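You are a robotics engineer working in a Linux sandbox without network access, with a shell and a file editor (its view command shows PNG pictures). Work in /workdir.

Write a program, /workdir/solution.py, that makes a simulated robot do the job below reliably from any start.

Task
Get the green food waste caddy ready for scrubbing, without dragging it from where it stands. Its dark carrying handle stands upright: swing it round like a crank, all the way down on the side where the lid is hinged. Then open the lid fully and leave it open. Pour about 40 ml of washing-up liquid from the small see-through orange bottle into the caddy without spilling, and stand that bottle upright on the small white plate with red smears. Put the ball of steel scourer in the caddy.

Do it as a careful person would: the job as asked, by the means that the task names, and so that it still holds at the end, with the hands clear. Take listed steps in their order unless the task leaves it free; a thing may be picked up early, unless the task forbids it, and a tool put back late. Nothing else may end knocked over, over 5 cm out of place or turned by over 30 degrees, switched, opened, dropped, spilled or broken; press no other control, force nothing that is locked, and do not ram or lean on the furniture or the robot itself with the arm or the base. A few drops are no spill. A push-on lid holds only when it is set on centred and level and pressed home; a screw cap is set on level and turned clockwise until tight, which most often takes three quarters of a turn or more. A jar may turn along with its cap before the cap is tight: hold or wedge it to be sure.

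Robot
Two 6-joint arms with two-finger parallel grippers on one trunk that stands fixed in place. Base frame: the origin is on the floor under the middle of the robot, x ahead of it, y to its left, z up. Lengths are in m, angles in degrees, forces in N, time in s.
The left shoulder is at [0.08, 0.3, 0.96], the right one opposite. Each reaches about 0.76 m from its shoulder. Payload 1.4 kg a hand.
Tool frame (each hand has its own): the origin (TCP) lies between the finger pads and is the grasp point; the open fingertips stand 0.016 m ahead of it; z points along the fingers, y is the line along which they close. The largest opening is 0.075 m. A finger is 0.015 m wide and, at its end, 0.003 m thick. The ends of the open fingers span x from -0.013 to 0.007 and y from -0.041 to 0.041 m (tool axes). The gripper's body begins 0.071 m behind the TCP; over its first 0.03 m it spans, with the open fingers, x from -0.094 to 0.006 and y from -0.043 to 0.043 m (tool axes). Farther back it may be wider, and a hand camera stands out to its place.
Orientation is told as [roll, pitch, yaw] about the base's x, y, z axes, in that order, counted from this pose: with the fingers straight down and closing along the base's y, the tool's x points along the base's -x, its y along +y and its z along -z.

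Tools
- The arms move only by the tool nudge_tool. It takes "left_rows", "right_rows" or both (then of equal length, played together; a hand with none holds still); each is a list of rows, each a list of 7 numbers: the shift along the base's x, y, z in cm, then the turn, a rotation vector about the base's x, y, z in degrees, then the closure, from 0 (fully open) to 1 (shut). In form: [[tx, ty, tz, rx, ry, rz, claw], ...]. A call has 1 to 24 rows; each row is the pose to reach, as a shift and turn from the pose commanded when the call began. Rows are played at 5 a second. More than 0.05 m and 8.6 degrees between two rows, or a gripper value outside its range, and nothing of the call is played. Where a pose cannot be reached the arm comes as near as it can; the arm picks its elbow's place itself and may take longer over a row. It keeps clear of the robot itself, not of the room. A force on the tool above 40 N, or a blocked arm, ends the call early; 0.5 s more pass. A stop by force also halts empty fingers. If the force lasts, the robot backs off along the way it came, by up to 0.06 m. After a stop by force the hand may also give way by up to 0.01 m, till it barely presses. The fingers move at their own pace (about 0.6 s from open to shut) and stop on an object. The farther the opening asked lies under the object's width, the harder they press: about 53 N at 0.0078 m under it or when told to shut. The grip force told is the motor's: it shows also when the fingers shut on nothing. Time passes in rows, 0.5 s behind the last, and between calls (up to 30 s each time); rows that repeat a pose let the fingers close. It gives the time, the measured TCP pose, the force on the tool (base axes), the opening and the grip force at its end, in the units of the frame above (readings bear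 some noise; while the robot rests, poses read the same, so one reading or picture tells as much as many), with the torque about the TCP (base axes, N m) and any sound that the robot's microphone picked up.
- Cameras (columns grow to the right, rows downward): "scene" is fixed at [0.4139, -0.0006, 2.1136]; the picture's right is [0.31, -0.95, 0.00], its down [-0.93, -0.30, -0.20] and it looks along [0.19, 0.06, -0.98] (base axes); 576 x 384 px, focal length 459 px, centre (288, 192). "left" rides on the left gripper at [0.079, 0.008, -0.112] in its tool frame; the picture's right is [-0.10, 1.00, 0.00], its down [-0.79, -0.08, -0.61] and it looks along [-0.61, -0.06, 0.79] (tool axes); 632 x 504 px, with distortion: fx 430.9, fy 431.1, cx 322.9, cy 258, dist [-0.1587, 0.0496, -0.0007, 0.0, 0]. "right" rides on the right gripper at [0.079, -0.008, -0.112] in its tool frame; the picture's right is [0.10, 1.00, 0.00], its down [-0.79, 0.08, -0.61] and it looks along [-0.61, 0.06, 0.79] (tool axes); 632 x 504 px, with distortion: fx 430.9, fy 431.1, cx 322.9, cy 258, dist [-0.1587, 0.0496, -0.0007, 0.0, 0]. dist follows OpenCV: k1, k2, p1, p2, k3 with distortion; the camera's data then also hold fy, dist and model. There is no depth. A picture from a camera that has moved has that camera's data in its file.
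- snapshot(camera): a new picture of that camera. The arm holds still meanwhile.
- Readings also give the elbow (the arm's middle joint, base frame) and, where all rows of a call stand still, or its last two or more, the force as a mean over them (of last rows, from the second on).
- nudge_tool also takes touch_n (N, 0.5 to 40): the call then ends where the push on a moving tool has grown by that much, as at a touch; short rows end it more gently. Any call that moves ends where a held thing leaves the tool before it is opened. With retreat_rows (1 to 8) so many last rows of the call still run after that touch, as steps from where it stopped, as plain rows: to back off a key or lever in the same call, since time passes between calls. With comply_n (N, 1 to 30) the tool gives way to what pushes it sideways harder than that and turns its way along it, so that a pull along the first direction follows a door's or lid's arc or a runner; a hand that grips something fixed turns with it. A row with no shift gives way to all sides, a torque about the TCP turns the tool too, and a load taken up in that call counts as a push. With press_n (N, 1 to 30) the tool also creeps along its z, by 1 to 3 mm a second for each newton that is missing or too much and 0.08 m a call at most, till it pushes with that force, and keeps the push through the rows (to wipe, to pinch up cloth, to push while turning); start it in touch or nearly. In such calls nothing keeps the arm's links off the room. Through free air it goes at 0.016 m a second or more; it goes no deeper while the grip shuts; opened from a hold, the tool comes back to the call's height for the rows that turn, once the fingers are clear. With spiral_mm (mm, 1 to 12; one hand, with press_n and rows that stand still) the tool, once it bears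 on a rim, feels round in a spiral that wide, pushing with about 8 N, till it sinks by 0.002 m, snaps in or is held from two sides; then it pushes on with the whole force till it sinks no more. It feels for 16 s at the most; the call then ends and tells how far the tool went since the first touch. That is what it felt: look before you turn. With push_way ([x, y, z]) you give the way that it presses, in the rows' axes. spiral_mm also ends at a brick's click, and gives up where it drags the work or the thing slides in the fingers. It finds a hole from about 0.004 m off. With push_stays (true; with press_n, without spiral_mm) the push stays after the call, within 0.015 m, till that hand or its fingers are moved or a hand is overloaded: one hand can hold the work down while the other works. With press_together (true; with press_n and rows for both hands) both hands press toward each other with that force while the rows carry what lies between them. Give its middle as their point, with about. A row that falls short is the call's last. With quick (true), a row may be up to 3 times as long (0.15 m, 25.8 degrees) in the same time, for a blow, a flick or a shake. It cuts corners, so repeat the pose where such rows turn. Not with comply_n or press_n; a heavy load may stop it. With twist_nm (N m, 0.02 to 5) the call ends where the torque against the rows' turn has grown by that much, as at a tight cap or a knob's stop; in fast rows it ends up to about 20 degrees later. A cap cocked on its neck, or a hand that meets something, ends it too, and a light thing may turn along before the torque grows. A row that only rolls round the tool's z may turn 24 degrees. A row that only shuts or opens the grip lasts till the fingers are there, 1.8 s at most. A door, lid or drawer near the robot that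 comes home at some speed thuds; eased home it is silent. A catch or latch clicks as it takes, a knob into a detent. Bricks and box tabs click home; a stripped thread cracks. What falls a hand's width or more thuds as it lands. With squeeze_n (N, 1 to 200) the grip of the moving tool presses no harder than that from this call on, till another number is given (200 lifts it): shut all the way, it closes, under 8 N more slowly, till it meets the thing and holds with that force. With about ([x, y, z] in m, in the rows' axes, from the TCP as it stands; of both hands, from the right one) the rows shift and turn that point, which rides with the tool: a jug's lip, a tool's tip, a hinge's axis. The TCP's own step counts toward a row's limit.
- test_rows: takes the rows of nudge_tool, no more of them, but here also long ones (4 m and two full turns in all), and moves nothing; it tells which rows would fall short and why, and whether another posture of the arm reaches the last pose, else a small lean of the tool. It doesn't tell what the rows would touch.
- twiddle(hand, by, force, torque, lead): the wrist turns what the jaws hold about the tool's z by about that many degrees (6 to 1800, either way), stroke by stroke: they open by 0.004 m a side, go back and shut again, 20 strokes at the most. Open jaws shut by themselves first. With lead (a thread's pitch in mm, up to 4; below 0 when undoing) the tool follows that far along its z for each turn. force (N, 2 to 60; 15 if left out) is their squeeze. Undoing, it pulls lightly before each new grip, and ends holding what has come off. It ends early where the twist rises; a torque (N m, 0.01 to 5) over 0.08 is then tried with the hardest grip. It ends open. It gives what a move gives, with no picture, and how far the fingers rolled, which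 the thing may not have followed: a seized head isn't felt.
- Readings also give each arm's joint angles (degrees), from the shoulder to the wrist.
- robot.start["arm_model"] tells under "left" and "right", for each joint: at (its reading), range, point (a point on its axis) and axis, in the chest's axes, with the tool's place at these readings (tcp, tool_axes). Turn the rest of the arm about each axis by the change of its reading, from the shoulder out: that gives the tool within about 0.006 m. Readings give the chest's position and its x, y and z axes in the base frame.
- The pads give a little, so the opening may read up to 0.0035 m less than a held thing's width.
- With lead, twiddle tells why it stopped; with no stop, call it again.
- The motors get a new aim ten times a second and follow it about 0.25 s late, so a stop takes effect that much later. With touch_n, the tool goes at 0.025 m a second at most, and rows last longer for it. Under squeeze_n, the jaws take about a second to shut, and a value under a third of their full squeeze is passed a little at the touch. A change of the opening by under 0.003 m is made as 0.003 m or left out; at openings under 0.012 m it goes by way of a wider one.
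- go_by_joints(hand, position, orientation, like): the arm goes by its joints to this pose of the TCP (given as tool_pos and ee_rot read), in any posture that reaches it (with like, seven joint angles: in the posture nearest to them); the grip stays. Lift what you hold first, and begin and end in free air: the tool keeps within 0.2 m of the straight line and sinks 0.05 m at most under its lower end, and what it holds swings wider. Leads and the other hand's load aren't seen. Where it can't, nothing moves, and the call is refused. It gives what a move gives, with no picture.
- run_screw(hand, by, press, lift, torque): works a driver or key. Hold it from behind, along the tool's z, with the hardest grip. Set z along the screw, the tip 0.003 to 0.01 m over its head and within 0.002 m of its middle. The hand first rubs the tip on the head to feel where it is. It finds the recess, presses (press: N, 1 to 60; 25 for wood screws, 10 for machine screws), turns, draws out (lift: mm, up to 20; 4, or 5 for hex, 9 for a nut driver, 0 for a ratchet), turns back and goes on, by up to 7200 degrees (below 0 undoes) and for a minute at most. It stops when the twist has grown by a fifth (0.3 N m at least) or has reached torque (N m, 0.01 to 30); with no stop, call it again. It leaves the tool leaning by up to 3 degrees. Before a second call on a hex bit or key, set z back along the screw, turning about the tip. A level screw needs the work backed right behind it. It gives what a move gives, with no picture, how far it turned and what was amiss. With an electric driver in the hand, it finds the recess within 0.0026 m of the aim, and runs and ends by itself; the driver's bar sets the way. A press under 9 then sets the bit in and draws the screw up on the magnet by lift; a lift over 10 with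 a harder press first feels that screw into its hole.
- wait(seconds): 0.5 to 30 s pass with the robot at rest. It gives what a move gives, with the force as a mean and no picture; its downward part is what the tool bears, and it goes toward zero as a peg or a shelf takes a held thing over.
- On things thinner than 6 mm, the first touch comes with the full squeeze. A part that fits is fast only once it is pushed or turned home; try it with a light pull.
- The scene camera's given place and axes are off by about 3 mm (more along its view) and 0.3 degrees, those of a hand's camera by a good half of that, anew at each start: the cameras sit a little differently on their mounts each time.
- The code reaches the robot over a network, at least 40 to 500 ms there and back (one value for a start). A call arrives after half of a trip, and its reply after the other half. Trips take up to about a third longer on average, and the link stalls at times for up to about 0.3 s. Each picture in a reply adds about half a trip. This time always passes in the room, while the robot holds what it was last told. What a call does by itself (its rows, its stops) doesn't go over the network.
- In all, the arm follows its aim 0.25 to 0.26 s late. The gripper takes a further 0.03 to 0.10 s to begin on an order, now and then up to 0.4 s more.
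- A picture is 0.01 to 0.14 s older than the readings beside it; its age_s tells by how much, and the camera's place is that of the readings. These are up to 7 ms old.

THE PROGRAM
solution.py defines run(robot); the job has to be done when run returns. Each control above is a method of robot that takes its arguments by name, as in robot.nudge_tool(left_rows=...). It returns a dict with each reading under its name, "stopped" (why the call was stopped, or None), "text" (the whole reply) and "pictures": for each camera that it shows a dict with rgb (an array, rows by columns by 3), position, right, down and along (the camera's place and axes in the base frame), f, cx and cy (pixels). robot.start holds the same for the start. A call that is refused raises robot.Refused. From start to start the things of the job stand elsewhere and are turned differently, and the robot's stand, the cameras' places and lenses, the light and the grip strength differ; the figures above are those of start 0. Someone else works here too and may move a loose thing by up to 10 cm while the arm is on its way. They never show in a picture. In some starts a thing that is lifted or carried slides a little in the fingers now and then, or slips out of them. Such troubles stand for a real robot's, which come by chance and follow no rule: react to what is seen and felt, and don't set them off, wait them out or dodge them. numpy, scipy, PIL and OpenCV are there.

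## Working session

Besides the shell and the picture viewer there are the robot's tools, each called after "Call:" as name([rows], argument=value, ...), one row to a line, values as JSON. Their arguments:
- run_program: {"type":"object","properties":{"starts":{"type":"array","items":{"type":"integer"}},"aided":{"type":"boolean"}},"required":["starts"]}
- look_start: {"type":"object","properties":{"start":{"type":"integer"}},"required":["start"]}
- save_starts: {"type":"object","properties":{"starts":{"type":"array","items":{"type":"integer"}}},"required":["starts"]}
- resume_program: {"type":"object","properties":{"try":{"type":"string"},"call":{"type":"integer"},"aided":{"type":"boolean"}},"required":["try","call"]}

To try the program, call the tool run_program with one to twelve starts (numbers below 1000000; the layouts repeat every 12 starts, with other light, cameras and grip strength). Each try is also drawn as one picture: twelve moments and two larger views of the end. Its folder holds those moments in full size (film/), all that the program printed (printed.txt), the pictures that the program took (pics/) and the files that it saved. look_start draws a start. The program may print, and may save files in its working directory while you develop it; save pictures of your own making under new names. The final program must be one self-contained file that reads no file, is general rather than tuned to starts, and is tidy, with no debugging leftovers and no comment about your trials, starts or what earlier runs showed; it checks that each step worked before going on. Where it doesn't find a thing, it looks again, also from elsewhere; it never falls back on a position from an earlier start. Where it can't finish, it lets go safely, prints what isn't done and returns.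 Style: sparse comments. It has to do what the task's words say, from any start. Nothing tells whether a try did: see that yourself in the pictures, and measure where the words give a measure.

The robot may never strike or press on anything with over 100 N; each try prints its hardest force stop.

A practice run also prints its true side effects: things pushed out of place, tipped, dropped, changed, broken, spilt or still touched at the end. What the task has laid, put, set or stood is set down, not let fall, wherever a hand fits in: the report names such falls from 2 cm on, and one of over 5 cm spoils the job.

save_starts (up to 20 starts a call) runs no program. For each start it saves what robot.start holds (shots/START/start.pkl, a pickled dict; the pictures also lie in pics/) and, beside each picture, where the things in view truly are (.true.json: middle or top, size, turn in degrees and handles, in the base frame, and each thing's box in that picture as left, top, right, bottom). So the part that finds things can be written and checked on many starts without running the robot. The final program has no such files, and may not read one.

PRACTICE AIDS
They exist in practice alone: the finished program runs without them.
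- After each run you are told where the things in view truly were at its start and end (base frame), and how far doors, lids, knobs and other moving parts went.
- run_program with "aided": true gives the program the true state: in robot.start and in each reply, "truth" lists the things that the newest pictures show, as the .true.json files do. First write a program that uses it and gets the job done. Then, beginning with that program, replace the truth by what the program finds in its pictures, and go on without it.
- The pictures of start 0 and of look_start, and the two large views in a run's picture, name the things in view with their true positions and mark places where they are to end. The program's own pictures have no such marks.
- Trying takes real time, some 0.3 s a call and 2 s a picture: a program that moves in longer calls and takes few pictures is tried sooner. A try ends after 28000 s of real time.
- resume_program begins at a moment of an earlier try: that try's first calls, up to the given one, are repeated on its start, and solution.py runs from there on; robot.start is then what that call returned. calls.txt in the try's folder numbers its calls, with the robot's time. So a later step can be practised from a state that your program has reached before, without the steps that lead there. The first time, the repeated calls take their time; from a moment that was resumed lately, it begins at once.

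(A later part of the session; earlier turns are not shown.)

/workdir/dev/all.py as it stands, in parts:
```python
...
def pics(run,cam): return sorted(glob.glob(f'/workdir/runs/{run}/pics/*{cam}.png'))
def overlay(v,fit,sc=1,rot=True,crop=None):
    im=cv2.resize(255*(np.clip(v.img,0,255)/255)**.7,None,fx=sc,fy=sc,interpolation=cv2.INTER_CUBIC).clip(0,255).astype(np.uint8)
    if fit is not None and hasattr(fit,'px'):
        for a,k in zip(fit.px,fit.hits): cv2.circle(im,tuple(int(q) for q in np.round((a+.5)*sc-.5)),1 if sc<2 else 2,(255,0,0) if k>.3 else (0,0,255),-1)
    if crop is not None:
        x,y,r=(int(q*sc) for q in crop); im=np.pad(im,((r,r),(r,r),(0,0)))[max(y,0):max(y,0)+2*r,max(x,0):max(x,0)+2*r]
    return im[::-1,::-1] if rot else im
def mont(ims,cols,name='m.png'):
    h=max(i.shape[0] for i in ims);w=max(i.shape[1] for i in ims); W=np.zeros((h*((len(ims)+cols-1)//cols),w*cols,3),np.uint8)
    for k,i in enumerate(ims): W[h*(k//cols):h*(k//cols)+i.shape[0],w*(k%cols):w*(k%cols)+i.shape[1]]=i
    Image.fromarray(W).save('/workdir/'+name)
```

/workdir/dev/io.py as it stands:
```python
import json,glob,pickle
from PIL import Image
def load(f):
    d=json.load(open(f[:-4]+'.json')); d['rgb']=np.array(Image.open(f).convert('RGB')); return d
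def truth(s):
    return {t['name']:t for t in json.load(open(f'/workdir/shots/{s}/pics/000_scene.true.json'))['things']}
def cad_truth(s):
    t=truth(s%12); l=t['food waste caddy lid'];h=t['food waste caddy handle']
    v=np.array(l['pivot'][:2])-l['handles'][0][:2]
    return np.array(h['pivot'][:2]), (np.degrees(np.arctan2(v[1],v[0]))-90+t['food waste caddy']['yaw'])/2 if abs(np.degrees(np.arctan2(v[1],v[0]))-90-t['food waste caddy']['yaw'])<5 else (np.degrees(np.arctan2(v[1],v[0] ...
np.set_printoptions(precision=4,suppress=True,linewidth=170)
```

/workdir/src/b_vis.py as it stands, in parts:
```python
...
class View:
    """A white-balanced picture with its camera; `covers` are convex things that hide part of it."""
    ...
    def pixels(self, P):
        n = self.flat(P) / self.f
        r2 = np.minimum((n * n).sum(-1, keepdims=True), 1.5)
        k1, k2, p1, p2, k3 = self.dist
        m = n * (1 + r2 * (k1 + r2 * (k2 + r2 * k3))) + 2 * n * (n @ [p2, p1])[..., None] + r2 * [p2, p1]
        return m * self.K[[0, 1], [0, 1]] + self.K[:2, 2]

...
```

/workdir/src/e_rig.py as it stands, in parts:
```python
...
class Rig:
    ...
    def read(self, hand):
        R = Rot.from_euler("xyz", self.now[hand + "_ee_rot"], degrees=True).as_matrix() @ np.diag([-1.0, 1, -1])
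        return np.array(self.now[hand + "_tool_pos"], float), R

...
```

View /workdir/m.png

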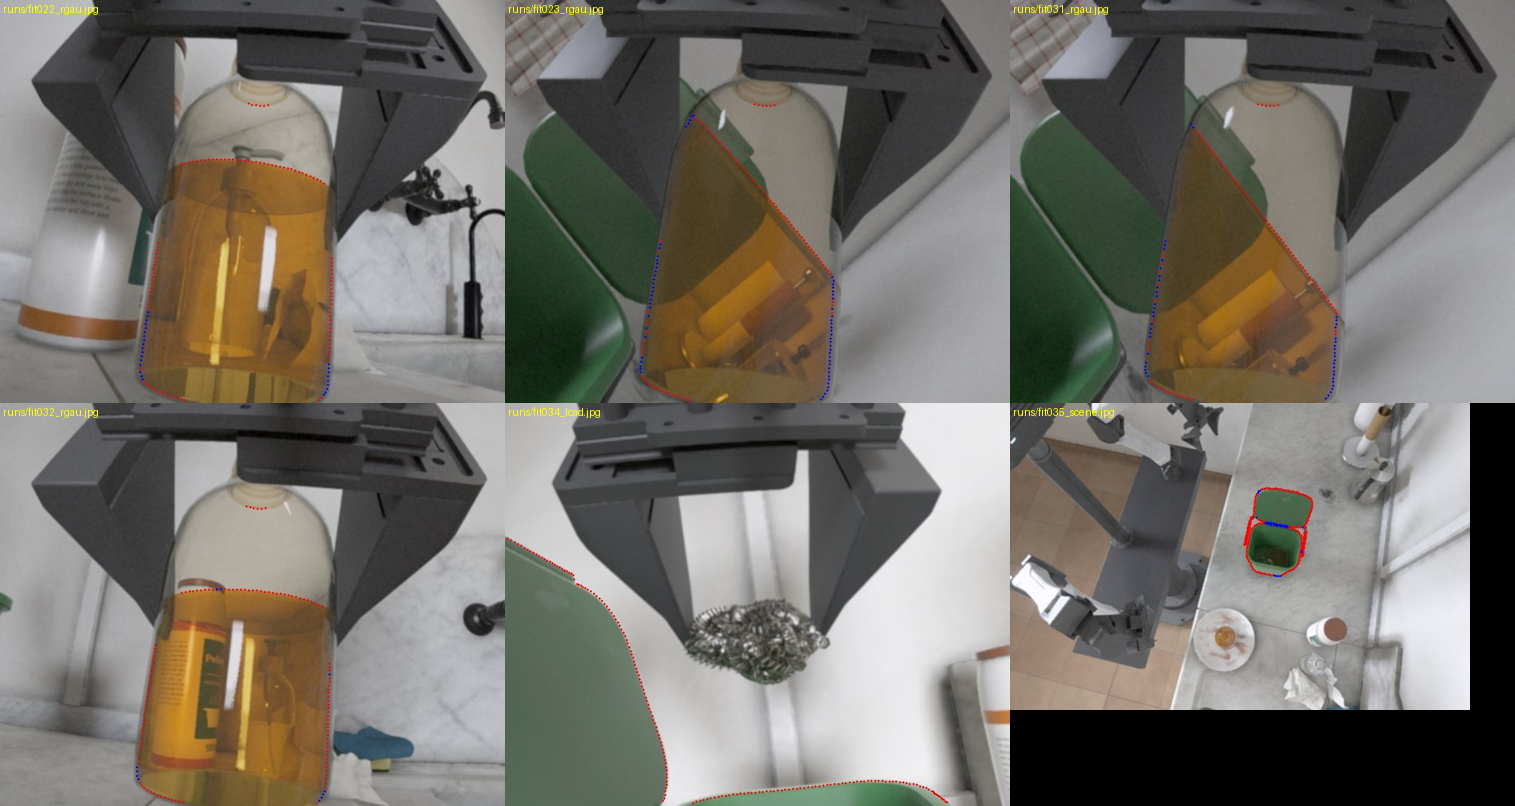

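```bash
cd /workdir && cat > t.py <<'EOF'
exec(open('dev/all.py').read())
fs=pics('015_start11','scene'); print(fs)
ims=[]
for f in fs[-2:]:
    v=View(load(f)); px=v.pixels(np.array([.522,.022,.96]))
    ims.append(overlay(v,None,6,False,(px[0],px[1],50)))
    grey = np.log(v.img.mean(2) + 20).astype(np.float32)
    sp = np.sqrt(np.maximum(cv2.cornerMinEigenVal(grey, 5), 0))
    v.img=np.repeat(np.clip(sp/0.13,0,1)[...,None],3,2)*255
    ims.append(overlay(v,None,6,False,(px[0],px[1],50)))
mont(ims,2)
EOF
python3 t.py
```

```text
['/workdir/runs/015_start11/pics/000_scene.png', '/workdir/runs/015_start11/pics/002_scene.png', '/workdir/runs/015_start11/pics/026_scene.png', '/workdir/runs/015_start11/pics/072_scene.png', '/workdir/runs/015_start11/pics/154_scene.png', '/workdir/runs/015_start11/pics/177_scene.png']
```

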